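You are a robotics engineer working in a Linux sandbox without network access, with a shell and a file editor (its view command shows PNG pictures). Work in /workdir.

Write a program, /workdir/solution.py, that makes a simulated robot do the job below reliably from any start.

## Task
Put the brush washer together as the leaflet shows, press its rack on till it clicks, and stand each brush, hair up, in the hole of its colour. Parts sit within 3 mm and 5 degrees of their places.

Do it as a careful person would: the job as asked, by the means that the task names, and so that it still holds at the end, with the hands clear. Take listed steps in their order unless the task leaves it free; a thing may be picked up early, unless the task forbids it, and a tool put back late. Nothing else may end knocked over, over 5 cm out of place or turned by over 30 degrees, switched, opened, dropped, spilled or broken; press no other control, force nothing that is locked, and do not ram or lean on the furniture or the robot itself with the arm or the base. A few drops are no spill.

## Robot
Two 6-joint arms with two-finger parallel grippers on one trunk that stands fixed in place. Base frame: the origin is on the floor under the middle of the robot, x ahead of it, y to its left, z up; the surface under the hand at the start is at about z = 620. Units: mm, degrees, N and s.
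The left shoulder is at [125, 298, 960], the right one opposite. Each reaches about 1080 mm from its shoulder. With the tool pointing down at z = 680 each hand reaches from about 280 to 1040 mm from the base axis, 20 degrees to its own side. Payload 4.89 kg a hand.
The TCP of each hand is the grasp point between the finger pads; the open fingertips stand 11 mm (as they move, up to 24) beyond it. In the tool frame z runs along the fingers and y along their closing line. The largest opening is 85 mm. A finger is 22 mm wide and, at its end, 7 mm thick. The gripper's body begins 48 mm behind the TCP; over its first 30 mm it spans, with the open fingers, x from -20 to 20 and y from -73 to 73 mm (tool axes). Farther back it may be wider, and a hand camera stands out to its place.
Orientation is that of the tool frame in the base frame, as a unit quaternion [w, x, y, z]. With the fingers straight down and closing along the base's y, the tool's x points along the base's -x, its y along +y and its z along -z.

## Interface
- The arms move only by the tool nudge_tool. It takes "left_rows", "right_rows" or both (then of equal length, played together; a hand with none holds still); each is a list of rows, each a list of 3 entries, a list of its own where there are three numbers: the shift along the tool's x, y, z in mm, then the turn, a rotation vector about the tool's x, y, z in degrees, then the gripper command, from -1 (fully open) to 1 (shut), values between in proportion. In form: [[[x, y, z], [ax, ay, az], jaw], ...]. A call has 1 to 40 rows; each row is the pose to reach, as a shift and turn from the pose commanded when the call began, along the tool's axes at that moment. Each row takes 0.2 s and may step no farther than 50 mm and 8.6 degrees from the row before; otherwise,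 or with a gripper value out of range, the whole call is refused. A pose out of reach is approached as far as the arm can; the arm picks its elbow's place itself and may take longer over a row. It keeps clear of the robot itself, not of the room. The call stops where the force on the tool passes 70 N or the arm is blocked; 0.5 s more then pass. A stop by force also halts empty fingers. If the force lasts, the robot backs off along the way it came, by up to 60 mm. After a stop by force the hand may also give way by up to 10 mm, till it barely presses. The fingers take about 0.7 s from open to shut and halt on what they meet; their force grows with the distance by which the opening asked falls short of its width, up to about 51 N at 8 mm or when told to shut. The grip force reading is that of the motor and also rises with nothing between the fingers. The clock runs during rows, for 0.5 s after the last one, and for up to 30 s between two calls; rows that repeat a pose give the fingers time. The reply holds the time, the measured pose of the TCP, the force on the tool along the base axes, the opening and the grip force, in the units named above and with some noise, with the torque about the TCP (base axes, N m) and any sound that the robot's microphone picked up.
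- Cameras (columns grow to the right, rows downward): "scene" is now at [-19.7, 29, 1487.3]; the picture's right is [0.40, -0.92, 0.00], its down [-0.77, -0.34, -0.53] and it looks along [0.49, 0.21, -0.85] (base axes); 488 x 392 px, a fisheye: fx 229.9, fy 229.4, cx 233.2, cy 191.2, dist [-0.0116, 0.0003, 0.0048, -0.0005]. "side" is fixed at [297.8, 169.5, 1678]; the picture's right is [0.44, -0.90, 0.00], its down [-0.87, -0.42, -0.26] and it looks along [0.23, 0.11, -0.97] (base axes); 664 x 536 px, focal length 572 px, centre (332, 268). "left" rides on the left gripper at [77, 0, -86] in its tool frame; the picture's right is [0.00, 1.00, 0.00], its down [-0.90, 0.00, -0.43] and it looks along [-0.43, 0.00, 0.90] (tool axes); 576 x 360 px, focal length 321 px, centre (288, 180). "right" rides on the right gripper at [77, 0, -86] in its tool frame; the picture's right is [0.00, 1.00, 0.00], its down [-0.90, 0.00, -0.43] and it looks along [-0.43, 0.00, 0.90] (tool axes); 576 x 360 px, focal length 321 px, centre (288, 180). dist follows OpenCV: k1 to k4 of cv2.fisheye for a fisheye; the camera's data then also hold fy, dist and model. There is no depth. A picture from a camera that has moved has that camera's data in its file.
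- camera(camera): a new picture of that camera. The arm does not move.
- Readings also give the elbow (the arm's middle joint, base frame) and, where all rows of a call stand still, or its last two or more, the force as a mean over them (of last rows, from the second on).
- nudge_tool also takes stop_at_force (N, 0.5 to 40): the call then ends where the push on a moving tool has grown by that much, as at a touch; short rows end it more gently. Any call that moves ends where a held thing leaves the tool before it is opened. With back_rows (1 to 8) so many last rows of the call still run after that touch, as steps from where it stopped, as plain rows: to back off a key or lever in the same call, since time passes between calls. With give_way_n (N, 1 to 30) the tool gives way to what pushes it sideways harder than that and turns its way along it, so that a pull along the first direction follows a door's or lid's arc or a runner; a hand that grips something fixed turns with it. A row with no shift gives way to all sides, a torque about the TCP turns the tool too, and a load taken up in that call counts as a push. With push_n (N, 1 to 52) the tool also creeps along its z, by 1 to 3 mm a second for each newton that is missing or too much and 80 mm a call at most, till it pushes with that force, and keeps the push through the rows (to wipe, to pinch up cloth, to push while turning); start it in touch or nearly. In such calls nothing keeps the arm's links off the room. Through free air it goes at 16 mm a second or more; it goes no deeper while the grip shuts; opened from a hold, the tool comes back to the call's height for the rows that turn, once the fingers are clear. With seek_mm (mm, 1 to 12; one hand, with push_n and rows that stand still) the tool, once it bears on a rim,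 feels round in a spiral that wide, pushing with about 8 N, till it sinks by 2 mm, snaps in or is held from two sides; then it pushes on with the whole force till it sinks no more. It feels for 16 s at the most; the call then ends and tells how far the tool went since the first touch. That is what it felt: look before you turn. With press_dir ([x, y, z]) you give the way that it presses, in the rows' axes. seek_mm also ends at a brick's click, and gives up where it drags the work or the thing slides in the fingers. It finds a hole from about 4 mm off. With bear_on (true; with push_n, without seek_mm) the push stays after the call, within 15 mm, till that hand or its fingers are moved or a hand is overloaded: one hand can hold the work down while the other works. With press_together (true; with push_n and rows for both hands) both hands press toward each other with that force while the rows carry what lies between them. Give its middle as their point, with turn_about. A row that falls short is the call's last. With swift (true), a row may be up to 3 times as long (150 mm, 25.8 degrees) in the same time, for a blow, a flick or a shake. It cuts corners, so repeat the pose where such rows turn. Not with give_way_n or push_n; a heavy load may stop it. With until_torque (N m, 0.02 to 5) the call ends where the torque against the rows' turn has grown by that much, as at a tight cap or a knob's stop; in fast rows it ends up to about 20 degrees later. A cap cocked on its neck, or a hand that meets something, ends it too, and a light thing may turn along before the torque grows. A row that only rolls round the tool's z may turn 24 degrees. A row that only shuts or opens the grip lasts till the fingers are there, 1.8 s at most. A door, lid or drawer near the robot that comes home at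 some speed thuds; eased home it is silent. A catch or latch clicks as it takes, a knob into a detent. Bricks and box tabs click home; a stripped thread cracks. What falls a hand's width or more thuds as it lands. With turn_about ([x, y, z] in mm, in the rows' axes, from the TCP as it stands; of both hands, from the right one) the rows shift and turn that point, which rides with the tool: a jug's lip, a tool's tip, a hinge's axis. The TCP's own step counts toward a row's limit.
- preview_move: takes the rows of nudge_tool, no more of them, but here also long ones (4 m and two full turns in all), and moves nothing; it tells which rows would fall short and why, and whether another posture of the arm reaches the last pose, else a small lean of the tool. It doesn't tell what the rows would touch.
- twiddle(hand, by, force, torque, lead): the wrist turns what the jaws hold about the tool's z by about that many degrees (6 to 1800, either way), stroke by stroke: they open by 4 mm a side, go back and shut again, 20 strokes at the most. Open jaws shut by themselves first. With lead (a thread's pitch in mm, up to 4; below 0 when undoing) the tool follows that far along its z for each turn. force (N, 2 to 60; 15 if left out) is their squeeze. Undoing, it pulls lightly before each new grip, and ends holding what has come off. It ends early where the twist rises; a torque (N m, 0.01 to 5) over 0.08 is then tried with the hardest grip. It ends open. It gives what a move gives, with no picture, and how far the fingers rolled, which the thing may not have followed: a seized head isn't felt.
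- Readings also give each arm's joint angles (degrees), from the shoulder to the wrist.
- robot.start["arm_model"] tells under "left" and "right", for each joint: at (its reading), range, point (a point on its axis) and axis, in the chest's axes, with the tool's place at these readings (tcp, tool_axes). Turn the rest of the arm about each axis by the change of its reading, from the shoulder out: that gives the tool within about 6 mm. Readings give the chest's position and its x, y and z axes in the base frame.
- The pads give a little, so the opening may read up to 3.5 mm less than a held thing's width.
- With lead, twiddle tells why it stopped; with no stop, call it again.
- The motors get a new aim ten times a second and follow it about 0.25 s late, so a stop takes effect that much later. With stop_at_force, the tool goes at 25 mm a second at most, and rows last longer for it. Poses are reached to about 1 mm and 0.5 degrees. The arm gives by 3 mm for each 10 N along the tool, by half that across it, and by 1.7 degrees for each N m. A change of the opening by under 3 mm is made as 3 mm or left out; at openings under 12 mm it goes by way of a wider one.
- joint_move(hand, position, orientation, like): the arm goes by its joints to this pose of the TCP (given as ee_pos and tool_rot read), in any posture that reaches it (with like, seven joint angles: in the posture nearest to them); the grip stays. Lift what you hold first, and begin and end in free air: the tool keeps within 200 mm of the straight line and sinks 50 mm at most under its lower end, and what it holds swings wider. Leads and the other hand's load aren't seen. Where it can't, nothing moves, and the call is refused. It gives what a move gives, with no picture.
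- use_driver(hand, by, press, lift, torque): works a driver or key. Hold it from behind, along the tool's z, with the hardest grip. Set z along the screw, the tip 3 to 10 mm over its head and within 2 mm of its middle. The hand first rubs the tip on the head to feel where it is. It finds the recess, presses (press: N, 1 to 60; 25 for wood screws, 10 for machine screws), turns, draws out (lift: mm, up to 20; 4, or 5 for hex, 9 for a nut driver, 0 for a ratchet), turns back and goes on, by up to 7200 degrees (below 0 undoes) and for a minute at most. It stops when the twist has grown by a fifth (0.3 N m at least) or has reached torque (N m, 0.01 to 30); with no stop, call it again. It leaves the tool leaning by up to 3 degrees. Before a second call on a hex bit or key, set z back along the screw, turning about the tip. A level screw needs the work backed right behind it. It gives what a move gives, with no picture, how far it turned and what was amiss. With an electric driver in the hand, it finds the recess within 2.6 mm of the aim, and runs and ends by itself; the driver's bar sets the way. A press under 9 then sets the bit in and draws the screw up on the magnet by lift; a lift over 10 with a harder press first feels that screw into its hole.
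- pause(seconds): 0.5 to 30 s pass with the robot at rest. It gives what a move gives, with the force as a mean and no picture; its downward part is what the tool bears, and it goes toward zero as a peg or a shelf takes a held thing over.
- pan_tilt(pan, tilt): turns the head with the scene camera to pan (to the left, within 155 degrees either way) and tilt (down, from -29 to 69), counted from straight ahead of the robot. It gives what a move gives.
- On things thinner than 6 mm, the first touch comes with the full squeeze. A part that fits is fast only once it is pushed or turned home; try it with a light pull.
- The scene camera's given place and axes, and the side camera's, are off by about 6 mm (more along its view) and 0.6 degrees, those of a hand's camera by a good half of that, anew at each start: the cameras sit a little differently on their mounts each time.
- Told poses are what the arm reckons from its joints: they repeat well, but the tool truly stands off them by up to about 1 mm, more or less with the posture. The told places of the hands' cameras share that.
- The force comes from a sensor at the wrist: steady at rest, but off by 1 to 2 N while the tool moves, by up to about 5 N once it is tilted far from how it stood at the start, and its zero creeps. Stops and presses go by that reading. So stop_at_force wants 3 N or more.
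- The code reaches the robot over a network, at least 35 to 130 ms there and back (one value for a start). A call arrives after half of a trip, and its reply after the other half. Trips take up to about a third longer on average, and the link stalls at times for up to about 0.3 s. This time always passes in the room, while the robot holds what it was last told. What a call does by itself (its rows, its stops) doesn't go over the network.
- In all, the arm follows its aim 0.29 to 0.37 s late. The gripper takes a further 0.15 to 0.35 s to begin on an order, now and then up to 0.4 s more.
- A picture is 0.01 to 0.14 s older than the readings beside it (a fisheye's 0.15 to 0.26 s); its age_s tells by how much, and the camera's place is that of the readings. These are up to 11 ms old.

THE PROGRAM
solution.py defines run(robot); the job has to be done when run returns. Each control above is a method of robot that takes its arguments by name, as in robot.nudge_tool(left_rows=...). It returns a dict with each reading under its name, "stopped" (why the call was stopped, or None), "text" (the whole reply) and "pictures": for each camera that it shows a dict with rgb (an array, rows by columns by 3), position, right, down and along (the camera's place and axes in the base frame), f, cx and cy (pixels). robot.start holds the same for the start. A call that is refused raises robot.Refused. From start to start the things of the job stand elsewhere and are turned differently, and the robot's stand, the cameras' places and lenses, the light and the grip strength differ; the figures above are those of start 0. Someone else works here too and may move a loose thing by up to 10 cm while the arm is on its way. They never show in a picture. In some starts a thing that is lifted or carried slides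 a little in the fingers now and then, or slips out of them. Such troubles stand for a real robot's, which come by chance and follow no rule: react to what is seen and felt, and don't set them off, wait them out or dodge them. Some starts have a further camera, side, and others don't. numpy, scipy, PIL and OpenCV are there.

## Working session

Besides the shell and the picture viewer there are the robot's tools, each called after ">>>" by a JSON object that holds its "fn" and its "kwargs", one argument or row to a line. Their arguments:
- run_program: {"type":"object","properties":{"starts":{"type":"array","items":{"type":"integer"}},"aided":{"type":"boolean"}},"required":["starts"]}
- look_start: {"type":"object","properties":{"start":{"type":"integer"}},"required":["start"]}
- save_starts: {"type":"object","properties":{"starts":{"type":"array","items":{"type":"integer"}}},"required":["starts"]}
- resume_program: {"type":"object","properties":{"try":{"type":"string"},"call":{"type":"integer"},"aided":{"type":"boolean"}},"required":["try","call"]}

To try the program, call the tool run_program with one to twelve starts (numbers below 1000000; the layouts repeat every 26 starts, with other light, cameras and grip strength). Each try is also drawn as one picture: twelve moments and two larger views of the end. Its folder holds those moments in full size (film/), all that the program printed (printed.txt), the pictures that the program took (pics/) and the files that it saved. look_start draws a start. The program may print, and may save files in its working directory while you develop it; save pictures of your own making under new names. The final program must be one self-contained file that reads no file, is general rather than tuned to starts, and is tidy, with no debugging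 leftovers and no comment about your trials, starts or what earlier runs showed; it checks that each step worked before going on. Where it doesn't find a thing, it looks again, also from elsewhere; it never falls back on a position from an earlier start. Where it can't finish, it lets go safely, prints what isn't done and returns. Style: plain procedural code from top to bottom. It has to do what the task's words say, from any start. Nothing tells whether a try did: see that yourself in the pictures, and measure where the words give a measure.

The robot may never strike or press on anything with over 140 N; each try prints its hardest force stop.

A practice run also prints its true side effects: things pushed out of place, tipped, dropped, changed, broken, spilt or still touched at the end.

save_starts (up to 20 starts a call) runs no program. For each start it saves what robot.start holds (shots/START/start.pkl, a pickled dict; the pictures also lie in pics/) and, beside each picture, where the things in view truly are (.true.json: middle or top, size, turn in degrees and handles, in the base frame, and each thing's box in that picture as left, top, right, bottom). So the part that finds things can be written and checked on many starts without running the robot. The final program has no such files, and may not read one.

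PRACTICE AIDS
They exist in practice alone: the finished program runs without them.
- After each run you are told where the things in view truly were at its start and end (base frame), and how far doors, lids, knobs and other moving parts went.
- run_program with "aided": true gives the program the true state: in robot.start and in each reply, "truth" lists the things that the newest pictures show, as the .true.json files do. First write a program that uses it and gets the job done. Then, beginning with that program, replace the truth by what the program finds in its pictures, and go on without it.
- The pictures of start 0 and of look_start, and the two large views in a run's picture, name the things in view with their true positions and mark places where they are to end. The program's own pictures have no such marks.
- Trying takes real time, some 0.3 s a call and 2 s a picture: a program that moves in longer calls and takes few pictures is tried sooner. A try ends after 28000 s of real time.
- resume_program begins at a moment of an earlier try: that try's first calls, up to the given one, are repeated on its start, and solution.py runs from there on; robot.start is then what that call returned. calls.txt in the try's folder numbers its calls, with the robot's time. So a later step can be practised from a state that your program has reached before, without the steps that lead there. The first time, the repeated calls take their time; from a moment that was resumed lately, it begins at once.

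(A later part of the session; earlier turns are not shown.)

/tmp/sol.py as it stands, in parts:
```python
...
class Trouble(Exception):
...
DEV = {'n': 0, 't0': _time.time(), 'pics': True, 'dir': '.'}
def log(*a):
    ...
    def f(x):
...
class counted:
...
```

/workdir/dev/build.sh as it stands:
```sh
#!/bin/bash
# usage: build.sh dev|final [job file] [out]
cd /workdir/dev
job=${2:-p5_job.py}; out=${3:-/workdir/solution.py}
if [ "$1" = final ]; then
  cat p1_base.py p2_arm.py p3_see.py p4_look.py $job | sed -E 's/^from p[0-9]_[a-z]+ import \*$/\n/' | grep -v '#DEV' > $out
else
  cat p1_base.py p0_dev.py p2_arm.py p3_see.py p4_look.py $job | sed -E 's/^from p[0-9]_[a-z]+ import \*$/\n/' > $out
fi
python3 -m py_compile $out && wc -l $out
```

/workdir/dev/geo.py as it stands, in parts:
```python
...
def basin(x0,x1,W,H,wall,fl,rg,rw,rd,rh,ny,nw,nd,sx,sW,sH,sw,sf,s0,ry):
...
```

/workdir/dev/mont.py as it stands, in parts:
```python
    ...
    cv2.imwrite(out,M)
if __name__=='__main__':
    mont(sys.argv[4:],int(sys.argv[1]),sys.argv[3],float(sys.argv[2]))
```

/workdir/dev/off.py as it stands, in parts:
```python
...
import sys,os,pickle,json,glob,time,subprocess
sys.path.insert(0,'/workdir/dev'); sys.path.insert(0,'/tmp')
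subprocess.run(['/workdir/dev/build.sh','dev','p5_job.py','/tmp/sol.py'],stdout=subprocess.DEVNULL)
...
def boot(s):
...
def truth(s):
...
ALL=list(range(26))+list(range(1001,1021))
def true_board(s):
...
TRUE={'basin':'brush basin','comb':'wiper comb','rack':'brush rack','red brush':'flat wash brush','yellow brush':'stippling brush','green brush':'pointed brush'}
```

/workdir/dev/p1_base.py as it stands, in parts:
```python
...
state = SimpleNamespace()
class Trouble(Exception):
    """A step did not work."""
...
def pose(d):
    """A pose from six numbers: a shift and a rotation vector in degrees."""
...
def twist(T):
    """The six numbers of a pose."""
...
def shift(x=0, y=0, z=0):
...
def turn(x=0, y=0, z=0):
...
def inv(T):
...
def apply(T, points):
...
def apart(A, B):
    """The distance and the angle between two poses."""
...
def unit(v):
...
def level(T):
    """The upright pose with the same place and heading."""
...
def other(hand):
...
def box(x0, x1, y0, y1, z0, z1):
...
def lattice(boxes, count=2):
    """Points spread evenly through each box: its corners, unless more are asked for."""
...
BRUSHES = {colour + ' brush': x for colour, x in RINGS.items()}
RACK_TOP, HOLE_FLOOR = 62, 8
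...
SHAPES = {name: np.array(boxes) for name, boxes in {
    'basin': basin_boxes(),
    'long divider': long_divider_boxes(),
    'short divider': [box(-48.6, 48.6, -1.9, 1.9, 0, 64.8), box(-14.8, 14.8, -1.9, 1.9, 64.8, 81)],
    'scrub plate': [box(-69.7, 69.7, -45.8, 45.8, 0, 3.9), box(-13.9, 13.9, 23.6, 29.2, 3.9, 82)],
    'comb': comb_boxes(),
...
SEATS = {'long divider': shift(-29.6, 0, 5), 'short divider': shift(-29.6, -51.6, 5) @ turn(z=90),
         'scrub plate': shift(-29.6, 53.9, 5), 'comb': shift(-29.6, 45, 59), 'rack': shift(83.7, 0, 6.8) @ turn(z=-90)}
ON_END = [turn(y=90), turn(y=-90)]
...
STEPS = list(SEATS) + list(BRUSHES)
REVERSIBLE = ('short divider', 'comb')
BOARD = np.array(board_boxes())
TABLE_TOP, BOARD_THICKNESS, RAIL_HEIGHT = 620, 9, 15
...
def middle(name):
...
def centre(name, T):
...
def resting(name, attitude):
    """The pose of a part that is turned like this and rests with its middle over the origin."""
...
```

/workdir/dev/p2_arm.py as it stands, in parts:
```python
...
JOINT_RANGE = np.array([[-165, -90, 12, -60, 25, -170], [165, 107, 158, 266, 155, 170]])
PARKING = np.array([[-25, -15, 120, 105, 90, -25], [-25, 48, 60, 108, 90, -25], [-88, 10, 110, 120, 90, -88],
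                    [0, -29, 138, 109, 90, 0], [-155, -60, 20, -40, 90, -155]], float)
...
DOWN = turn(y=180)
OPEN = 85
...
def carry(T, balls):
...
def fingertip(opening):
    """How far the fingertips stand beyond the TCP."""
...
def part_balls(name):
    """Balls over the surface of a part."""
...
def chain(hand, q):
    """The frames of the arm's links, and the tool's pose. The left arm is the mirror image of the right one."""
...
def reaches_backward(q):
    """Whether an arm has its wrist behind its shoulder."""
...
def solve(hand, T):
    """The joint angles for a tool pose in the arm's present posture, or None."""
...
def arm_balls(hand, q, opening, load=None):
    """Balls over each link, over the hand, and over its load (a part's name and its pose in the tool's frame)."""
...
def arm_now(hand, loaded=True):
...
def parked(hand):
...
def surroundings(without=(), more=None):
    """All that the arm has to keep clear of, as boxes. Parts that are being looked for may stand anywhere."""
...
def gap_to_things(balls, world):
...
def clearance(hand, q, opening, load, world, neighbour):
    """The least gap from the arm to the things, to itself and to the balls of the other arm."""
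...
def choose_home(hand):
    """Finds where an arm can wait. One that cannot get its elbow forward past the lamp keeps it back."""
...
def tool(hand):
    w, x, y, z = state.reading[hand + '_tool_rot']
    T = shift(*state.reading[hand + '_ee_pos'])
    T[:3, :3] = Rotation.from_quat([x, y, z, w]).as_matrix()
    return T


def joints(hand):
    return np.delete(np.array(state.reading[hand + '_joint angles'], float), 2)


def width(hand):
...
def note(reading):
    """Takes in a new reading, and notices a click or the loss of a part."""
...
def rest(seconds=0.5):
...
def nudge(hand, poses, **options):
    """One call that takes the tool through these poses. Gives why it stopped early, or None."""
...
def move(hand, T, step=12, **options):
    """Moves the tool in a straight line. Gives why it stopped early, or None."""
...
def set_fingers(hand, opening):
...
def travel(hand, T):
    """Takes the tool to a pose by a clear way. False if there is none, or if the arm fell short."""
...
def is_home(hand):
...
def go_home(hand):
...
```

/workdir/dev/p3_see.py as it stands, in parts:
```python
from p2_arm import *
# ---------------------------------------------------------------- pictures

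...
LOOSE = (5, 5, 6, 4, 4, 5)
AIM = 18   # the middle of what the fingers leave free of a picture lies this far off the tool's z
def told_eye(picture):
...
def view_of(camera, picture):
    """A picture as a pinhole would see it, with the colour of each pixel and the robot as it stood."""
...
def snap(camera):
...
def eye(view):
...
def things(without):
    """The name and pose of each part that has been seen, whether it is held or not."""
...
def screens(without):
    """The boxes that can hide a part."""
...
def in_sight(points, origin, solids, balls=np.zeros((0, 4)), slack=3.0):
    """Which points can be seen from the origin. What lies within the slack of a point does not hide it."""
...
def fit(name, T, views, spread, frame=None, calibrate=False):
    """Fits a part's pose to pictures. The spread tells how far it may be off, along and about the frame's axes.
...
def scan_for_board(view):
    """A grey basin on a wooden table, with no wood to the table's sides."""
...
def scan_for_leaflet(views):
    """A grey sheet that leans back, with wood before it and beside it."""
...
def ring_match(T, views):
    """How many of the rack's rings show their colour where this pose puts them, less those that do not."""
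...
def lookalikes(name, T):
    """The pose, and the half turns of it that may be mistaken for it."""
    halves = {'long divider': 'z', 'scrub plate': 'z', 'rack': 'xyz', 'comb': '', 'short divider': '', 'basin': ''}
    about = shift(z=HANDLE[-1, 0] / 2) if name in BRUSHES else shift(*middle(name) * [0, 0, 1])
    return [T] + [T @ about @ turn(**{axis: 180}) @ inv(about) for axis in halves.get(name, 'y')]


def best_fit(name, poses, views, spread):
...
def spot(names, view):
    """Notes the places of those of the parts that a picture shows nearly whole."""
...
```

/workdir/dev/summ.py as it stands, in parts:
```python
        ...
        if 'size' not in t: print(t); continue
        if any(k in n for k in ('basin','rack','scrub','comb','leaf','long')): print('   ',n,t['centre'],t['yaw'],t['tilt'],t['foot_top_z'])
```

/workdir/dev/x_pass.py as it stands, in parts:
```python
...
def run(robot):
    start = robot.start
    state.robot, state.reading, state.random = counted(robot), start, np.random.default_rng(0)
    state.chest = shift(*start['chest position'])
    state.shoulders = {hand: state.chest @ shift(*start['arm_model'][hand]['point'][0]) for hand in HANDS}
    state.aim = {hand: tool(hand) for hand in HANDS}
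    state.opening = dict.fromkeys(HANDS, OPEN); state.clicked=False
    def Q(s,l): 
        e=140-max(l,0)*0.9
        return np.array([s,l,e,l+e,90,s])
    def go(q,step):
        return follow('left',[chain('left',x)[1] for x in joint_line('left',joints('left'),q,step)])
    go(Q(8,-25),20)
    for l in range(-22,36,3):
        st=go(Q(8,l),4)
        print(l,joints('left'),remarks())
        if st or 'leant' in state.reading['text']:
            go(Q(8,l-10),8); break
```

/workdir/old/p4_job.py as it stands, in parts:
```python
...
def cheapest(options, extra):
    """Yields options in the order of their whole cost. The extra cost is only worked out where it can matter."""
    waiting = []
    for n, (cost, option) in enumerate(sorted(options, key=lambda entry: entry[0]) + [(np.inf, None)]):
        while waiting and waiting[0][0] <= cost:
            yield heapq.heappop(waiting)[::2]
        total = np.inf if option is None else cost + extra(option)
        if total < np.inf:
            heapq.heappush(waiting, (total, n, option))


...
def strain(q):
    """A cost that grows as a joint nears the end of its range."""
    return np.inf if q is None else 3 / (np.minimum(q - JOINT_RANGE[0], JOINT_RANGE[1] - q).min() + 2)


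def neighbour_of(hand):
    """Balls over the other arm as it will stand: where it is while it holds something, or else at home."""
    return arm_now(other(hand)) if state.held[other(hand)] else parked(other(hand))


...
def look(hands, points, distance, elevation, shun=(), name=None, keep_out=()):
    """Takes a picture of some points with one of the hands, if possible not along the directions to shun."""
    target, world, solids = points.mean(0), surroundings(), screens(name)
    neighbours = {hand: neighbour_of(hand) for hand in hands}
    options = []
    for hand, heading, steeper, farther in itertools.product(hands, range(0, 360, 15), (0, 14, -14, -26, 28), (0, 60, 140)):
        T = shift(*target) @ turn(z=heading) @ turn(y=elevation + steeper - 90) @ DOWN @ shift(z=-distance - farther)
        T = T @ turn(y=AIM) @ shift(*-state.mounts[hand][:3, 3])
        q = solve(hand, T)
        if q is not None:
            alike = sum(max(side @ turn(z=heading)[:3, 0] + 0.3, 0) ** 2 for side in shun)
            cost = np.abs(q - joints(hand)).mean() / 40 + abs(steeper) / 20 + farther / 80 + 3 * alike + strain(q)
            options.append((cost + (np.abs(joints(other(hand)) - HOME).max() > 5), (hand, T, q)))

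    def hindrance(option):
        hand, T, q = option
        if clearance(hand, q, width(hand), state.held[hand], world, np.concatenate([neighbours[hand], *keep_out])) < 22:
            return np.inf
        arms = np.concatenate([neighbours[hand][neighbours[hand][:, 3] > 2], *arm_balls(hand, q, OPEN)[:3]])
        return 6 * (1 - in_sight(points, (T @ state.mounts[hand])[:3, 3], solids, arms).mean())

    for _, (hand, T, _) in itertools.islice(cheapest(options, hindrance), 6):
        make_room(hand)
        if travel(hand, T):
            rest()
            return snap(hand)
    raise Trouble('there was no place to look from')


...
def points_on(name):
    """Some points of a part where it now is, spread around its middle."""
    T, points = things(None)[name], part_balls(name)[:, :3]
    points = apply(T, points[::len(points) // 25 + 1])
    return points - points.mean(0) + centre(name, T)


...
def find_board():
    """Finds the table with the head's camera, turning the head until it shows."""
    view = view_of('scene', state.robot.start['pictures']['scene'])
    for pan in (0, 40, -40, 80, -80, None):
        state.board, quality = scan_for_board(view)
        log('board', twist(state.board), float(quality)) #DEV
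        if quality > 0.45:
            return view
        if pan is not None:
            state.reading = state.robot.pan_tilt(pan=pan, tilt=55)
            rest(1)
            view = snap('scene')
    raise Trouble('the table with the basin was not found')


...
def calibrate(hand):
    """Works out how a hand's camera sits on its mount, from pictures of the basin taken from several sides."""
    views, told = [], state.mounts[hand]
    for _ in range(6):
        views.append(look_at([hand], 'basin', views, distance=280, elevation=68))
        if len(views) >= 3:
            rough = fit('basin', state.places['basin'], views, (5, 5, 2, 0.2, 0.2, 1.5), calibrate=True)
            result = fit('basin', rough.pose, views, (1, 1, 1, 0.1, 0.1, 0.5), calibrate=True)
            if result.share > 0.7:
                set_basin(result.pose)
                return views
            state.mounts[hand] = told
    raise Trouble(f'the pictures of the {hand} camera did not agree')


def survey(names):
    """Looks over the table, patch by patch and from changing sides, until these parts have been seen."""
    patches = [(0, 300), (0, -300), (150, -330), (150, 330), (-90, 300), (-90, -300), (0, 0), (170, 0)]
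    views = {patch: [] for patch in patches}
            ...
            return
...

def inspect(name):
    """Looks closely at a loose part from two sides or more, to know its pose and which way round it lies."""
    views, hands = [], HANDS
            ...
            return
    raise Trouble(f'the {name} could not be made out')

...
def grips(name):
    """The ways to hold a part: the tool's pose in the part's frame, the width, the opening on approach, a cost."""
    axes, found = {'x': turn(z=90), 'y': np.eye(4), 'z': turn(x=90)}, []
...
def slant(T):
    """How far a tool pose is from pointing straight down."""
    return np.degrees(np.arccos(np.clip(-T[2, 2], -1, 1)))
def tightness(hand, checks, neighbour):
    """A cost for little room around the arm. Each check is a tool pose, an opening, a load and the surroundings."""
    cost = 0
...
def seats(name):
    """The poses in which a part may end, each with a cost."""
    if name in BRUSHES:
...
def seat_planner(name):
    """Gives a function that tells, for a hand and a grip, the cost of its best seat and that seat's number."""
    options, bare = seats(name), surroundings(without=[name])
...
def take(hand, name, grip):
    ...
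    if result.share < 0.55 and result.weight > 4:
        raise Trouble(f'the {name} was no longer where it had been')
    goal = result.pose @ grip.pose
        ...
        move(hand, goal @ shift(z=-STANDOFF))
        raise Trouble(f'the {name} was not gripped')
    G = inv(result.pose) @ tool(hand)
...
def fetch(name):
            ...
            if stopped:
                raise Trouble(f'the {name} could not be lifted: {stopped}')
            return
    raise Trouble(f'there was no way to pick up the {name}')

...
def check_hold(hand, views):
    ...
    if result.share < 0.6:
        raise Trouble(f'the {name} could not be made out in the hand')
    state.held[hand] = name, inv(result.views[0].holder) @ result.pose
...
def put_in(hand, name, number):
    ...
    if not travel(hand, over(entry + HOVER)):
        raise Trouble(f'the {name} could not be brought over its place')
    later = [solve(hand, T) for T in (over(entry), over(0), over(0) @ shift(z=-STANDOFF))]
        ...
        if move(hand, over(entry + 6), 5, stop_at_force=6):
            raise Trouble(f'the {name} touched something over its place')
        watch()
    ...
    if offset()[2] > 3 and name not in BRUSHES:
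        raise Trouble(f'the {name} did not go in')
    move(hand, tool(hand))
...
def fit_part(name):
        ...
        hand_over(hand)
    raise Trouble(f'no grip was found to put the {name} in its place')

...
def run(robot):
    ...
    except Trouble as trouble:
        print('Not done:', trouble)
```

```bash
cd /workdir && cat > dev/p4_look.py <<'E'
from p3_see import *
# ---------------------------------------------------------------- looking

def cheapest(options, extra):
    """Yields options in the order of their whole cost. The extra cost is only worked out where it can matter."""
    waiting = []
    for n, (cost, option) in enumerate(sorted(options, key=lambda entry: entry[0]) + [(np.inf, None)]):
        while waiting and waiting[0][0] <= cost:
            yield heapq.heappop(waiting)[::2]
        total = np.inf if option is None else cost + extra(option)
        if total < np.inf:
            heapq.heappush(waiting, (total, n, option))


def strain(hand, q):
    """A cost that grows as a joint nears the end of its range."""
    return 3 / (np.abs(q - state.ranges[hand]).min() + 2)


def neighbour_of(hand):
    """Balls over the other arm as it will stand: where it is while it holds something, or else at home."""
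    return arm_now(other(hand)) if state.held[other(hand)] else parked(other(hand))


def make_room(hand):
    if not state.held[other(hand)]:
        go_home(other(hand))


def look(hands, points, distance, elevation, shun=(), name=None, keep_out=()):
    """Takes a picture of some points with one of the hands, if possible not along the directions to shun.

    Gives None if there is no place to take it from.
    """
    target, world, solids = points.mean(0), surroundings(), screens(name)
    neighbours = {hand: neighbour_of(hand) for hand in hands}
    options = []
    for heading, steeper in itertools.product(range(0, 360, 15), (0, 14, -14, -26, 28)):
        gaze = shift(*target) @ turn(z=heading) @ turn(y=elevation + steeper - 90) @ DOWN
        alike = sum(max(side @ turn(z=heading)[:3, 0] + 0.3, 0) ** 2 for side in shun)
        for hand, farther in itertools.product(hands, (0, 60, 140, 220, 280, 340, 420)):
            T = gaze @ shift(z=-distance - farther) @ turn(y=AIM) @ shift(*-state.mounts[hand][:3, 3])
            q = solve(hand, T)
            if q is not None:
                cost = np.abs(q - joints(hand)).mean() / 40 + abs(steeper) / 20 + farther / 60 + 3 * alike
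                options.append((cost + strain(hand, q) + (not is_home(other(hand))), (hand, T, q)))

    def hindrance(option):
        hand, T, q = option
        if clearance(hand, q, width(hand), state.held[hand], world, np.concatenate([neighbours[hand], *keep_out])) < 22:
            return np.inf
        arms = np.concatenate([neighbours[hand][neighbours[hand][:, 3] > 2], *arm_balls(hand, q, OPEN)[:3]])
        return 6 * (1 - in_sight(points, (T @ state.mounts[hand])[:3, 3], solids, arms).mean())

    for _, (hand, T, _) in itertools.islice(cheapest(options, hindrance), 6):
        make_room(hand)
        if travel(hand, T):
            rest()
            log('look', hand, name, round(np.linalg.norm((T @ state.mounts[hand])[:3, 3] - target))) #DEV
            return snap(hand)
    return None


def headings(views, target):
    return [unit((target - eye(view)[:3, 3]) * [1, 1, 0]) for view in views]


def points_on(name):
    """Some points of a part where it now is, spread around its middle."""
    T, points = things(None)[name], part_balls(name)[:, :3]
    points = apply(T, points[::len(points) // 25 + 1])
    return points - points.mean(0) + centre(name, T)


def look_at(hands, name, earlier=(), distance=240, elevation=60, shun=()):
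    """Takes a picture of a part, from another side than the earlier ones."""
    points = points_on(name)
    view = look(hands, points, distance, elevation, [*headings(earlier, points.mean(0)), *shun], name)
    if view is None:
        raise Trouble(f'there was no place from which to see the {name}')
    return view


def move_washer(change):
    """Notes a change in the pose of the basin. What has been fitted to it goes along."""
    for name in ['basin'] + state.done:
        state.places[name] = change @ state.places[name]


def refit_washer(name, views):
    """Notes where the washer stands by one of its parts in the first view. Gives the views shifted to agree on that."""
    result = fit(name, state.places[name], views, (3, 3, 1, 0.2, 0.2, 1))
    if result.share < 0.6:
        state.washer_lost = True
        raise Trouble(f'the {name} was not where it had been')
    back = views[0].holder @ inv(result.views[0].holder)
    move_washer(back @ result.pose @ inv(state.places[name]))
    for view in result.views:
        view.holder = back @ view.holder
    return result.views


def find_board():
    """Finds the table with the head's camera, turning the head until it shows."""
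    view = view_of('scene', state.robot.start['pictures']['scene'])
    for pan in (0, 40, -40, 80, -80, None):
        state.board, quality = scan_for_board(view)
        log('board', twist(state.board), float(quality)) #DEV
        if quality > 0.45:
            return view
        if pan is not None:
            note(state.robot.pan_tilt(pan=pan, tilt=55))
            rest(1)
            view = snap('scene')
    raise Trouble('the table with the basin was not found')


def find_basin(hands):
    """Looks for the basin about where it was last seen."""
    last, views = state.places['basin'], []
    for _ in range(4):
        views.append(look_at(hands, 'basin', views, distance=400, elevation=72))
        fitted = {name: state.places.pop(name) for name in ['basin'] + state.done}
        spot(['basin'], views[-1])
        found = state.places.get('basin')
        state.places.update(fitted)
        if found is not None:
            state.washer_lost = False
            return move_washer(shift(z=last[2, 3] - found[2, 3]) @ level(found) @ inv(last))
    raise Trouble('the basin was not found')


def calibrate(hand, doubt):
    """Works out how a hand's camera sits on its mount, from pictures of the basin taken from several sides.

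    The doubt tells by about how many mm the basin's place may be off.
    """
    views, told = [], state.mounts[hand]
    for _ in range(6):
        views.append(look_at([hand], 'basin', views, distance=280, elevation=68))
        if len(views) >= 3:
            spread = np.array([1, 1, 0.4, 0.04, 0.04, 0.3]) * doubt
            rough = fit('basin', state.places['basin'], views, spread, calibrate=True)
            result = fit('basin', rough.pose, views, spread / 2, calibrate=True)
            if result.share > 0.7:
                move_washer(result.pose @ inv(state.places['basin']))
                return views
            state.mounts[hand] = told
    raise Trouble(f'the pictures of the {hand} camera did not agree')


def survey(names):
    """Looks over the table, patch by patch and from changing sides, until these parts have been seen."""
    patches = [(0, 300), (0, -300), (150, -330), (150, 330), (-90, 300), (-90, -300), (0, 0), (170, 0)]
    if names[0] in state.last_seen:
        here = tuple(apply(inv(state.board), state.last_seen[names[0]])[:2])
        patches = sorted(patches + [here], key=lambda patch: np.hypot(*np.subtract(patch, here)))
    views, state.searching = {patch: [] for patch in patches}, True
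    for x, y in patches * 2:
        missing = [name for name in STEPS if name not in things(None)]
        if not set(missing) & set(names):
            break
        points = apply(state.board, lattice(np.array([box(x - 90, x + 90, y - 130, y + 130, 90, 90)]), 3)[0])
        view = look(HANDS, points, 400, 72, headings(views[x, y], points.mean(0)))
        if view:
            views[x, y].append(view)
            spot(missing, view)
    state.searching = False


def inspect(name):
    """Looks closely at a loose part from two sides or more, to know its pose and which way round it lies."""
    views = []
    for _ in range(7):
        if name not in state.places:
            survey([name])
        if name not in state.places:
            break
        T, hands = state.places[name], [views[0].camera] if views else HANDS
        facing = [1.5 * T[:3, 2], 0.4 * T[:3, 0], -0.4 * T[:3, 0]] if name == 'rack' else []
        views.append(look_at(hands, name, views, shun=facing))
        result = best_fit(name, lookalikes(name, T), views, LOOSE)
        if result.share < 0.65:
            state.last_seen[name] = centre(name, state.places.pop(name))
            spot([name], views[-1])
            views = []
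            continue
        state.places[name] = result.pose
        if len(views) > (2 if name == 'rack' and ring_match(result.pose, views) < 1.5 else 1):
            return
    raise Trouble(f'the {name} could not be made out')


def get_bearings():
    """Finds the table, a place for each arm to wait, the true mounts of the cameras, the leaflet and the parts."""
    scene = find_board()
    state.places['basin'] = state.board
    find_basin(['right'])
    state.board = level(state.places['basin'])
    for hand in HANDS:
        choose_home(hand)
    log('homes', *state.homes.values(), state.ranges['left'][1]) #DEV
    near, far = sorted(HANDS, key=lambda hand: (state.backward[hand] or state.ranges[hand][1, 1] <= 0,
                                                apart(state.shoulders[hand], state.board)[0]))
    views = calibrate(near, 5) + calibrate(far, 0.5)
    state.board = level(state.places['basin'])
    front = look(HANDS, apply(state.board, [[210, y, 30] for y in (-200, 0, 200)]), 480, 55)
    state.leaflet = scan_for_leaflet([view for view in (scene, front, *views) if view])[0]
    log('leaflet', twist(inv(state.board) @ state.leaflet)) #DEV
    survey(STEPS)
E
cat > dev/p5_job.py <<'E'
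from p4_look import *
# ---------------------------------------------------------------- choosing grips

PINCHES = {   # a point that the fingertips reach past, the axis along which they close, the width there, and a cost
    'long divider': [((x, 0, z), 'y', 4, cost) for x in (-35, 35) for z, cost in ((45, 0), (60, 1))]
                    + [((x, 0, 73), 'x', 30, 3) for x in (-35, 35)],
    'short divider': [((x, 0, z), 'y', 4, cost) for x, z, cost in ((0, 45, 0), (0, 60, 1), (-28, 40, 1), (28, 40, 1))]
                     + [((0, 0, 73), 'x', 30, 3)],
    'scrub plate': [((0, 26.4, z), axis, span, cost + (z - 45) / 15) for z in (45, 55, 65)
                    for axis, span, cost in (('y', 6, 0), ('x', 28, 0.5))]
                   + [((x, y, 3), 'z', 6, 2) for x in (-50, 50) for y in (-30, 30)],
    'comb': [((x, 0, 13), 'y', 8, abs(x) / 40) for x in (-55, -35, -18, 0, 18, 35, 55)]
            + [((x, 0, 15), 'z', 30, abs(x) / 100) for x in (-64, -18, 0, 18, 64)],
    'rack': [((x, 0, z), 'y', 34, abs(x) / 30 + (z - 35) / 15) for x in (-45, -25, 0, 25, 45) for z in (35, 48)]
            + [((x, 0, 31), 'z', 62, abs(x) / 50) for x in (-52, -26, 0, 26, 52)],
    **{name: [((0, 0, z), 'y', 10.5, abs(z - 110) / 30) for z in (80, 95, 110, 125)] for name in BRUSHES}}
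ENTRY = {'long divider': 65, 'short divider': 65, 'scrub plate': 65, 'comb': 11, 'rack': 7,
         **dict.fromkeys(BRUSHES, RACK_TOP - HOLE_FLOOR)}   # how high over its seat a part begins to go in
STANDS = {'scrub plate': [np.eye(4)], 'comb': ON_END, 'rack': [np.eye(4)] + ON_END}   # for taking a new grip
STANDOFF, HOVER = 50, 40
ROOM_TO_LET_GO = 9
WORST = 25   # the highest cost of a move that is still made


@lru_cache(None)
def grips(name):
    """The ways to hold a part: the tool's pose in the part's frame, the width, the opening on approach, a cost."""
    axes, found = {'x': turn(z=90), 'y': np.eye(4), 'z': turn(x=90)}, []
    for (point, axis, span, cost), angle, flip, depth, room in itertools.product(
            PINCHES[name], np.arange(0, 360, 7.5), (0, 180), (16, 11, 7, 3.5, 1, -3), (18, 9)):
        G = shift(*point) @ axes[axis] @ DOWN @ turn(y=angle) @ turn(z=flip) @ shift(z=depth - fingertip(span))
        overhang = apply(inv(G), lattice(SHAPES[name]))[..., 0].max()
        cost += (16 - depth) / 6 + (room < 18) / 2 + max(overhang - 65, 0) / 50
        if depth > 0 or abs(np.sin(np.radians(2 * angle))) > 0.8:
            found.append(SimpleNamespace(pose=G, width=span, opening=min(span + room, OPEN), cost=cost))
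    return found


def slant(T):
    """How far a tool pose is from pointing straight down."""
    return np.degrees(np.arccos(np.clip(-T[2, 2], -1, 1)))


def tightness(hand, checks):
    """A cost for little room around the arm. Each check is a tool pose, an opening, a load and the surroundings."""
    angles = [solve(hand, T) for T, *_ in checks]
    if any(q is None for q in angles):
        return np.inf
    cost, neighbour = 0, parked(other(hand))
    for q, (_, opening, load, world) in zip(angles, checks):
        gap = clearance(hand, q, opening, load, world, neighbour)
        if gap < 0.3:
            return np.inf
        cost = max(cost, 3 / gap + strain(hand, q))
    return cost


def placing_cost(hand, name, grip, T, rise, full, bare):
    """The cost of lowering a part to a pose and letting go. The surroundings are given with and without it there."""
    P, opening = T @ grip.pose, min(grip.width + ROOM_TO_LET_GO, OPEN)
    if slant(P) > 65:
        return np.inf
    checks = [(P @ shift(z=-back), opening, None, full) for back in (0, STANDOFF / 2, STANDOFF)]
    return tightness(hand, checks + [(shift(z=rise) @ P, grip.width, (name, inv(grip.pose)), bare)])


def seats(name):
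    """The poses in which a part may end, each with a cost."""
    if name in BRUSHES:
        hole = state.places['rack'] @ shift(BRUSHES[name], 0, HOLE_FLOOR)
        return [(hole @ turn(z=90 + roll), 0 if roll % 180 == 0 else 4) for roll in range(0, 360, 30)]
    return [(state.places['basin'] @ SEATS[name] @ turn(z=roll), 0) for roll in (0, 180)[:1 + (name in REVERSIBLE)]]


def seat_planner(name):
    """Gives a function that tells, for a hand and a grip, the cost of its best seat and that seat's number."""
    options, bare, known = seats(name), surroundings(without=[name]), {}
    worlds = [surroundings(more={name: seat}) for seat, _ in options]

    def best_seat(hand, grip):
        key = hand, grip.pose.tobytes()
        if key not in known:
            leaning = (slant(options[0][0] @ grip.pose) / (45 if name in BRUSHES else 25)) ** 2
            costs = [(leaning + cost, n) for n, (_, cost) in enumerate(options)]
            known[key] = next(cheapest(costs, lambda n: placing_cost(
                hand, name, grip, options[n][0], ENTRY[name] + HOVER, worlds[n], bare)), (np.inf, None))
        return known[key]

    return best_seat


def pick_options(name, T, onward):
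    """Yields the cost, the hand and the grip of the ways to pick up a part at a pose, with what follows counted in."""
    full, bare = surroundings(more={name: T}), surroundings(without=[name])
    waiting = {hand: 0 if is_home(other(hand)) else 0.3 for hand in HANDS}
    options = [(grip.cost + (slant(T @ grip.pose) / 40) ** 2 + waiting[hand], (hand, grip))
               for grip in grips(name) if slant(T @ grip.pose) < 62 and abs((T @ grip.pose)[2, 1]) < 0.7 for hand in HANDS]

    def extra(option):
        hand, grip = option
        P = T @ grip.pose
        checks = [(P @ shift(z=-back), grip.opening, None, full) for back in (0, STANDOFF / 2, STANDOFF)]
        checks += [(shift(z=rise) @ P, grip.width, None, bare) for rise in (0, STANDOFF)]
        cost = tightness(hand, checks)
        return cost if cost == np.inf else cost + onward(hand, grip)[0]

    return itertools.takewhile(lambda entry: entry[0] < 2 * WORST, cheapest(options, extra))


def free_places(name, attitudes):
    """Poses in which a part can rest on the board or the table, near where it is and near the basin, with costs."""
    here, bare, found = centre(name, things(None)[name]), surroundings(without=[name]), []
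    spots = []
    for x, y in itertools.product(range(-125, 451, 25), range(-450, 451, 25)):
        on_board = (np.abs([x, y]) < BOARD[0, 1, :2]).all()
        F = state.board @ shift(x, y, 0 if on_board else -BOARD_THICKNESS)
        room = gap_to_things(np.array([[*apply(F, (0, 0, 25)), 0]]), bare), gap_to_things(np.array([[*apply(F, (0, 0, 90)), 0]]), bare)
        cost = np.linalg.norm(F[:2, 3] - here[:2]) / 200 + np.hypot(x, y) / 400 + (90 - room[1]) / 20 + (not on_board)
        if room[0] > 24:
            spots.append((cost, on_board, F))
    for cost, on_board, F in sorted(spots, key=lambda entry: entry[0])[:90:3]:
        for attitude, yaw in itertools.product(attitudes, range(0, 360, 30)):
            T = F @ turn(z=yaw) @ resting(name, attitude)
            corners = apply(inv(state.board) @ T, lattice(SHAPES[name]))[..., :2]
            low, high = BOARD[0 if on_board else 1, :, :2]
            if ((corners > low + 6) & (corners < high - 6)).all():
                found.append((cost, T))
    return [(cost, T) for cost, T in found if gap_to_things(carry(shift(z=12) @ T, part_balls(name)), bare) > 9]


def stand_planner(name, attitudes, onward):
    """Gives a function that tells, for a hand and a grip, the cost of a good place to set a part down, and that pose."""
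    options, bare, known = free_places(name, attitudes), surroundings(without=[name]), {}

    def best_stand(hand, grip):
        def whole_cost(cost, n):
            T = options[n][1]
            cost += placing_cost(hand, name, grip, T, HOVER, surroundings(more={name: T}), bare)
            if cost < np.inf and n not in known:
                known[n] = onward(T)
            return cost + known.get(n, 0), T

        ranked = sorted((cost + (slant(T @ grip.pose) / 40) ** 2, n) for n, (cost, T) in enumerate(options)
                        if slant(T @ grip.pose) < 62 and solve(hand, T @ grip.pose) is not None)
        good = (entry for entry in itertools.starmap(whole_cost, ranked[:60]) if entry[0] < WORST)
        return min(itertools.islice(good, 4), key=lambda entry: entry[0], default=(np.inf, None))

    return best_stand


def regrip_planner(name, best_seat):
    """Plans where to stand a part so that it can be taken anew and put in its place."""
    return stand_planner(name, STANDS.get(name, []), lambda T: next(pick_options(name, T, best_seat), [np.inf])[0])


# ---------------------------------------------------------------- taking and letting go

def holder_of(name):
    return next((hand for hand, load in state.held.items() if load and load[0] == name), None)


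def grip_of(hand):
    return SimpleNamespace(pose=inv(state.held[hand][1]), width=state.spans[hand])


def take(hand, name, grip):
    """Comes up to a part, looks once more, grips it and lifts it. False if the hand cannot get there."""
    go_home(other(hand))
    set_fingers(hand, grip.opening)
    if not travel(hand, state.places[name] @ grip.pose @ shift(z=-STANDOFF)):
        return False
    rest()
    result = fit(name, state.places[name], [snap(hand)], (1.5, 1.5, 1, 0.5, 0.5, 0.7))
    if result.share < 0.6 and result.weight > 4:
        raise Trouble(f'the {name} was no longer where it had been')
    goal = result.pose @ grip.pose
    stopped = (move(hand, goal @ shift(z=-STANDOFF)) or move(hand, goal @ shift(z=-4), 5, stop_at_force=6)
               or move(hand, goal, 1, stop_at_force=5))
    if stopped:
        move(hand, tool(hand) @ shift(z=-1.5))
    if apart(tool(hand), goal)[0] < 5:
        set_fingers(hand, 0)
    if abs(width(hand) - grip.width + 0.5) > 2.5 or state.opening[hand]:
        set_fingers(hand, grip.opening)
        move(hand, goal @ shift(z=-STANDOFF))
        raise Trouble(f'the {name} was not gripped')
    error = twist(inv(goal) @ tool(hand)) * [1, 0, 1, 0, 1, 0]
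    state.held[hand], state.spans[hand] = (name, inv(grip.pose @ pose(error))), width(hand)
    del state.places[name]
    stopped = move(hand, shift(z=STANDOFF) @ state.aim[hand], 5, stop_at_force=30)
    if stopped:
        raise Trouble(f'the {name} could not be lifted: {stopped}')
    return True


def let_go(hand):
    """Takes the push off, opens the fingers a little and draws them back."""
    name, H = state.held[hand]
    move(hand, tool(hand))
    state.places[name], state.held[hand] = tool(hand) @ H, None
    set_fingers(hand, min(state.spans[hand] + ROOM_TO_LET_GO, OPEN))
    move(hand, state.aim[hand] @ shift(z=-STANDOFF), 8)


def fetch(name):
    """Picks a part up, if possible so that it can go straight to its place."""
    inspect(name)
    best_seat = seat_planner(name)
    for planner in (lambda: best_seat, lambda: regrip_planner(name, best_seat)):
        for cost, (hand, grip) in itertools.islice(pick_options(name, state.places[name], planner()), 4):
            log('pick', name, hand, float(cost), twist(grip.pose), grip.opening) #DEV
            if take(hand, name, grip):
                return
    raise Trouble(f'there was no way to pick up the {name}')


def post_watcher(hand, poses):
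    """Has the other hand look at a held part from the side, clear of these tool poses. Gives the cameras that see it."""
    name, flat = state.held[hand][0], np.cross(tool(hand)[:3, 1], [0, 0, 1])
    angles = [q for q in (solve(hand, T) for T in poses) if q is not None]
    keep_out = [np.concatenate(arm_balls(hand, q, width(hand) + ROOM_TO_LET_GO)) for q in angles]
    points = np.r_[points_on(name), points_on(name) - [0, 0, 30]]
    seen = look([other(hand)], points, 270, 38, [0.7 * flat, -0.7 * flat], name, keep_out)
    return [hand, other(hand)] if seen else [hand]


def check_hold(hand, views):
    """Sees how a part lies between the fingers, where it can slide and turn. The hand's own view comes first."""
    name, H = state.held[hand]
    frame = views[0].holder
    result = fit(name, frame @ H, views, (1.5, 0.4, 1.5, 0.3, 1, 0.3), frame)
    if result.share < 0.88:
        down = -frame[2, :3] * [1, 0, 1]
        slid = [frame @ shift(*sag * down) @ turn(y=angle) @ H for sag in (0, 12, 24) for angle in (0, -15, 15, -30, 30)]
        wide = max((fit(name, T, views, (6, 0.7, 6, 0.4, 6, 0.4), frame) for T in slid), key=lambda result: result.merit)
        result = wide if wide.share > result.share + 0.05 else result
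    if result.share < 0.6:
        raise Trouble(f'the {name} could not be made out in the hand')
    if name == 'rack':
        result.pose = max(lookalikes(name, result.pose), key=lambda T: ring_match(T, views))
    state.held[hand] = name, inv(result.views[0].holder) @ result.pose
    log('hold', name, twist(state.held[hand][1] @ inv(H))) #DEV


def set_down(hand, T):
    """Lowers a held part to a resting pose until it touches, and lets go."""
    name = state.held[hand][0]

    def over(height):
        return shift(z=height) @ T @ inv(state.held[hand][1])

    make_room(hand)
    if not travel(hand, over(HOVER)):
        raise Trouble(f'the {name} could not be brought to a free place')
    rest()
    check_hold(hand, [snap(hand)])
    if not move(hand, over(HOVER)) and not move(hand, over(5), 5, stop_at_force=5):
        move(hand, over(-12), 0.7, stop_at_force=4)
    log('stood', twist(inv(T) @ tool(hand) @ state.held[hand][1])) #DEV
    let_go(hand)


# ---------------------------------------------------------------- putting parts in

def put_in(hand, name, number):
    base, entry = 'rack' if name in BRUSHES else 'basin', ENTRY[name]

    def seat():
        return seats(name)[number][0]

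    def over(height):
        return seat() @ shift(z=height) @ inv(state.held[hand][1])

    def offset():
        return twist(inv(seat()) @ tool(hand) @ state.held[hand][1])

    def lower(height, step, limit):
        return move(hand, shift(z=height - offset()[2]) @ state.aim[hand], step, stop_at_force=limit)

    def watch():
        rest()
        check_hold(hand, refit_washer(base, [snap(camera) for camera in cameras]))
        log('offset', offset()) #DEV

    go_home(other(hand))
    if not travel(hand, over(entry + HOVER)):
        raise Trouble(f'the {name} could not be brought over its place')
    cameras = post_watcher(hand, [over(entry), over(0), over(0) @ shift(z=-STANDOFF)])
    watch()
    for _ in range(4):
        if move(hand, over(max(entry + 6, offset()[2]))) or move(hand, over(entry + 6), 5, stop_at_force=6):
            raise Trouble(f'the {name} touched something over its place')
        watch()
        if np.abs(offset() - [0, 0, entry + 6, 0, 0, 0]).max() < 2.5:
            break
    move(hand, over(entry + 3), 1, stop_at_force=4)
    log('offset', offset()) #DEV
    if move(hand, over(entry - 4), 0.7, stop_at_force=4) and offset()[2] > entry - 3:
        log('entry', offset()) #DEV
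        nudge(hand, [state.aim[hand]] * 2, push_n=8, seek_mm=3, press_dir=(-tool(hand)[2, :3]).tolist())
        log('sought', offset()) #DEV
    if offset()[2] > 4:
        lower(3, 4, 10)
    log('down', offset()) #DEV
    lower(-4, 0.7, 6)
    log('seated', offset()) #DEV
    if offset()[2] > 3:
        watch()
    if offset()[2] > 4:
        raise Trouble(f'the {name} did not go in')
    let_go(hand)
    rest()
    result = fit(name, seat(), refit_washer(base, [snap(camera) for camera in cameras]), (2, 2, 4, 2, 2, 2))
    log('result', twist(inv(seat()) @ result.pose)) #DEV
    state.places[name] = seat()
    state.done.append(name)


def press_rack():
    """Presses on the middle of the rack with shut fingers until it clicks."""
    top, world = state.places['rack'] @ shift(z=RACK_TOP), surroundings()
    options = [(lean / 10 + (not is_home(other(hand))) + abs(yaw % 180 - 90) / 90,
                (hand, top @ turn(z=yaw) @ DOWN @ turn(y=lean * side) @ shift(z=-fingertip(0))))
               for hand in HANDS for yaw in range(0, 360, 90) for lean in (0, 8, 16) for side in (-1, 1)]
    ways_in = cheapest(options, lambda way: tightness(way[0], [(shift(z=up) @ way[1], 0, None, world) for up in (10, 40)]))
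    for _, (hand, T) in itertools.islice(ways_in, 4):
        go_home(other(hand))
        set_fingers(hand, 0)
        if travel(hand, shift(z=30) @ T):
            move(hand, shift(z=-5) @ T, 2, stop_at_force=5)
            log('touch', twist(inv(T) @ tool(hand))) #DEV
            for push in (15, 30, 42, 52):
                if not state.clicked:
                    nudge(hand, [state.aim[hand]] * 10, push_n=push, press_dir=(-tool(hand)[2, :3]).tolist())
                    log('pressed', twist(inv(T) @ tool(hand))) #DEV
            move(hand, shift(z=30) @ T, 5)
            break
    if not state.clicked:
        raise Trouble('the rack did not click')


def fit_part(name):
    for _ in range(4):
        if not holder_of(name):
            fetch(name)
        hand = holder_of(name)
        if name == 'rack':
            check_hold(hand, [snap(hand)])
        best_seat = seat_planner(name)
        cost, number = best_seat(hand, grip_of(hand))
        if cost < 2 * WORST:
            return put_in(hand, name, number)
        cost, T = regrip_planner(name, best_seat)(hand, grip_of(hand))
        if T is None:
            break
        log('stand', name, float(cost), twist(inv(state.board) @ T)) #DEV
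        set_down(hand, T)
    raise Trouble(f'no grip was found to put the {name} in its place')


# ---------------------------------------------------------------- the job

def begin(robot):
    start = robot.start
    state.robot, state.reading, state.random = robot, start, np.random.default_rng(0)
    state.chest = shift(*start['chest position'])
    state.shoulders = {hand: state.chest @ shift(*start['arm_model'][hand]['point'][0]) for hand in HANDS}
    state.ranges = {hand: JOINT_RANGE.copy() for hand in HANDS}
    state.homes = {hand: joints(hand) for hand in HANDS}
    state.backward = {hand: reaches_backward(joints(hand)) for hand in HANDS}
    state.mounts = {hand: inv(tool(hand)) @ told_eye(start['pictures'][hand]) for hand in HANDS}
    state.aim = {hand: tool(hand) for hand in HANDS}
    state.opening, state.held, state.spans = dict.fromkeys(HANDS, OPEN), dict.fromkeys(HANDS), {}
    state.places, state.last_seen, state.done, state.hue_counts, state.leaflet = {}, {}, [], {}, None
    state.searching, state.washer_lost, state.clicked = True, False, False


def run(robot):
    robot = counted(robot) #DEV
    begin(robot)
    try:
        get_bearings()
        for name in STEPS:
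            log('=====', name) #DEV
            state.clicked = False
            fit_part(name)
            if name == 'rack' and not state.clicked:
                press_rack()
        for hand in HANDS:
            go_home(hand)
    except Trouble as trouble:
        print('Not done:', trouble)
E
cat > dev/t_plan.py <<'E'
import sys; sys.path.insert(0,'/workdir/dev')
from off import *
def true_places(s):
    t=truth(s); P={'basin':true_board(s)}; B=P['basin']
    P['long divider']=B@shift(82,240,3)@turn(z=-90); P['short divider']=B@shift(-5,240,3)@turn(z=90)
    for n,y in (('yellow',-209),('red',-271),('green',-331)): P[n+' brush']=B@shift(-130,y,20)@turn(y=90)
    for n in ('scrub plate','comb','rack'):
        k=t.get(TRUE.get(n,n))
        if not k: continue
        if n=='rack': R=turn(z=k['yaw'])@turn(x=90)
        elif k['tilt']>45: R=turn(z=k['yaw']+90)@turn(x=100)
        else: R=turn(z=k['yaw']+90)
        P[n]=shift(*k['centre'])@R@shift(*-middle(n))
        if n=='rack': P[n]=shift(z=max(0,k['foot_top_z'][1]-(k['centre'][2]+17)))@P[n]
    return P
def put(h,q):
    state.reading[h+'_joint angles']=np.insert(q,2,0); T=chain(h,q)[1]
    x,y,z,w=Rotation.from_matrix(T[:3,:3]).as_quat(); state.reading[h+'_tool_rot']=[w,x,y,z]; state.reading[h+'_ee_pos']=T[:3,3]; state.aim[h]=T
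def setup(s):
    d=boot(s); state.board=true_board(s); state.reading=dict(d)
    state.places={'basin':state.board}
    for h in HANDS: choose_home(h)
    state.leaflet=scan_for_leaflet([view_of(h,d['pictures'][h]) for h in ('left','right','scene')])[0]
    state.places=true_places(s); state.searching=False
    for h in HANDS: put(h,state.homes[h])
def pidx(h): return next((k for k,q in enumerate(PARKING) if np.abs(q-state.homes[h]).max()<1e-6),'-')
if __name__=='__main__':
  for s in map(int,sys.argv[1:]):
    t0=time.time(); setup(s); o=['homes %s%s lim%d %.0fs'%(pidx('left'),pidx('right'),state.ranges['left'][1,1],time.time()-t0)]
    for name in STEPS:
        t0=time.time()
        if name in state.places:
            bs=seat_planner(name); T=state.places[name]
            r=next(pick_options(name,T,bs),None)
            if r:
                h,g=r[1]; c,n=bs(h,g)
                o.append('%s %s %.1f(%d/%d%s w%d z%d)'%(name[:3],h[0],r[0],slant(T@g.pose),slant(seats(name)[n][0]@g.pose),'*' if seats(name)[n][1] else '',g.width,apply(g.pose,(0,0,fingertip(g.width)))[2]))
            else:
                rp=regrip_planner(name,bs); r=next(pick_options(name,T,rp),None)
                if r:
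                    h,g=r[1]; c,S=rp(h,g); c2,(h2,g2)=next(pick_options(name,S,bs))
                    o.append('%s %s>%s %.1f (%d/%d/%d/%d) @%s'%(name[:3],h[0],h2[0],r[0],slant(T@g.pose),slant(S@g.pose),slant(S@g2.pose),slant(seats(name)[0][0]@g2.pose),apply(inv(state.board),centre(name,S)).round().astype(int)))
                else: o.append(name+' NONE')
            if time.time()-t0>4: o[-1]+=' %.0fs'%(time.time()-t0)
        state.places[name]=seats(name)[0][0]
    print(s,' | '.join(o),flush=True)
E
cat > /tmp/t_lamp.py <<'E'
import sys; sys.path.insert(0,'/workdir/dev')
from t_plan import *
far=np.array([[0,0,-1e4,0]])
boot(14); state.board=true_board(14)
for l in (-25,-19,-16,-13,-10): print(l,clearance('left',np.array([8,l,140,l+140,90,8.]),85,None,surroundings(),far))
for s in ALL:
    boot(s); state.board=true_board(s); w=surroundings()
    c=[round(clearance(h,joints(h),85,None,w,far)) for h in HANDS]
    t0=time.time()
    for h in HANDS: choose_home(h)
    print(s,s%26,c,joints('left').round(),pidx('left'),pidx('right'),state.ranges['left'][1,1],'%.1f'%(time.time()-t0))
E
python3 /tmp/t_lamp.py
```

```text
-25 54.489393075128646
-19 33.88459162790555
-16 22.958856620246294
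-13 12.811501040767475
-10 0.47932827179297277
0 0 [73, 93] [-28.   2. 121. 123.  90. -28.] 1 0 107 0.0
1 1 [38, 93] [-155.  -84.   19.  -65.   90. -155.] - 0 0 0.9
2 2 [34, 93] [-156.  -90.   28.  -63.   90. -156.] - 0 0 0.9
3 3 [31, 93] [  0. -29. 138. 109.  90.   0.] - 1 0 0.5
4 4 [35, 93] [-21. -27. 137. 110.  90. -21.] 3 0 0 0.8
5 5 [1, 93] [  1. -23. 119.  96.  90.   1.] 3 0 0 0.5
6 6 [36, 93] [-21. -27. 137. 110.  90. -21.] 3 0 0 0.8
7 7 [26, 93] [ -2.  13. 102. 115.  90.  -2.] 1 0 107 0.3
8 8 [22, 93] [ 16. -21. 130. 109.  90.  16.] 3 0 0 0.9
9 9 [13, 93] [-145.  -93.   51.  -42.   90. -145.] - 0 0 0.6
10 10 [47, 93] [-19.  17.  98. 114.  90. -19.] 1 0 107 0.0
11 11 [1, 93] [  1. -23. 119.  96.  90.   1.] 3 0 0 0.5
12 12 [32, 93] [-21. -27. 137. 110.  90. -21.] 3 0 0 0.8
13 13 [27, 93] [-10.   1. 117. 118.  90. -10.] 1 0 107 0.3
14 14 [62, 93] [  0. -29. 138. 109.  90.   0.] 3 0 0 1.0
15 15 [89, 93] [-18.  -3. 120. 117.  90. -18.] 1 0 107 0.0
16 16 [74, 25] [-88.   6. 109. 115.  90. -88.] 2 0 107 0.0
17 17 [72, 24] [-88.   8. 109. 118.  90. -88.] 2 0 107 0.0
18 18 [90, 93] [-18.   1. 125. 126.  90. -18.] 1 0 107 0.0
19 19 [73, 25] [-88.   8. 110. 118.  90. -88.] 2 0 107 0.0
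20 20 [36, 93] [-21. -27. 137. 110.  90. -21.] 3 0 0 0.8
21 21 [36, 93] [-21. -27. 137. 110.  90. -21.] 3 0 0 0.8
22 22 [51, 93] [-33.  11. 120. 131.  90. -33.] 1 0 107 0.1
23 23 [45, 93] [  1.  -3. 119. 116.  90.   1.] 1 0 107 0.3
24 24 [32, 93] [-21. -27. 137. 110.  90. -21.] 3 0 0 0.8
25 25 [27, 93] [-21. -27. 137. 110.  90. -21.] - 0 0 0.8
1001 13 [45, 93] [ -5.  -3. 131. 128.  90.  -5.] 1 0 107 0.3
1002 14 [62, 93] [  0. -29. 138. 109.  90.   0.] 3 0 0 1.0
1003 15 [88, 93] [-14.   3. 115. 118.  90. -14.] 1 0 107 0.0
1004 16 [84, 65] [-33.   2. 121. 123.  90. -33.] 2 0 107 0.0
1005 17 [73, 65] [-88.  10. 113. 122.  90. -88.] 2 0 107 0.0
1006 18 [48, 93] [-28.  13. 112. 126.  90. -28.] 1 0 107 0.0
1007 19 [73, 59] [-88.  10. 113. 123.  90. -88.] 2 0 107 0.0
1008 20 [19, 93] [-146.  -95.   55.  -39.   90. -146.] - 0 0 0.9
1009 21 [36, 93] [-21. -27. 137. 110.  90. -21.] 3 0 0 0.8
1010 22 [77, 93] [-15.  12. 112. 124.  90. -15.] 1 0 107 0.0
1011 23 [29, 93] [ -1.  12. 102. 114.  90.  -1.] 1 0 107 0.2
1012 24 [33, 93] [-21. -28. 137. 110.  90. -21.] 3 0 0 0.8
1013 25 [31, 93] [-153.  -78.   16.  -62.   90. -153.] - 0 0 0.6
1014 0 [47, 93] [-24.  18. 108. 126.  90. -24.] 1 0 107 0.0
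1015 1 [36, 93] [-21. -27. 137. 110.  90. -21.] 3 0 0 0.8
1016 2 [36, 93] [-155.  -89.   25.  -64.   90. -156.] - 0 0 0.8
1017 3 [31, 93] [  0. -29. 138. 109.  90.  -0.] - 0 0 0.5
1018 4 [36, 93] [-21. -27. 137. 110.  90. -21.] 3 0 0 0.8
1019 5 [0, 93] [  1. -23. 119.  96.  90.   1.] 3 0 0 0.5
1020 6 [36, 93] [-21. -27. 137. 110.  90. -21.] 3 0 0 0.8
```

```bash
cd /workdir && cut -c1-260 runs/013_start14/printed.txt | tail -12; grep -n "leant" -r runs/011_start3/log.txt | cut -c1-400; ls runs/011_start3; tail -5 runs/011_start3/log.txt | cut -c1-600
```

```text
-22 [  8. -22. 140. 118.  90.   8.] 
-19 [  7.9 -19.1 140.1 120.9  90.    7.9] 
-16 [  7.9 -16.  139.9 123.9  90.    7.9] 
-13 [  7.9 -13.2 140.  126.8  89.9   7.9] the left forearm leant on something, up to 41 N | hardest press of base, trunk or arm so far: 41 N
2:   2.7 c1 nudge left 10 {} off 185.60 0.68 [0.7 0.3 0.1] 85.00 stopped in row 5 (left hand): the arm was blocked (upper arm on something outside); the commanded pose is now the measured one the left upper arm leant on something, up to 61 N | hardest press of base, trunk or arm so far: 55 N | stops so far: 1 | stopped in row 5 (left hand): the arm was blocked (upper arm on something outside); the
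calls.txt
film
film.png
log.txt
pics
printed.txt
solution.py
   0.0 c0 board [588.14 -92.68 629.     0.     0.     1.32] 0.73
   2.7 c1 nudge left 10 {} off 185.60 0.68 [0.7 0.3 0.1] 85.00 stopped in row 5 (left hand): the arm was blocked (upper arm on something outside); the commanded pose is now the measured one the left upper arm leant on something, up to 61 N | hardest press of base, trunk or arm so far: 55 N | stops so far: 1 | stopped in row 5 (left hand): the arm was blocked (upper arm on something outside); the commanded pose is now the measured one
```

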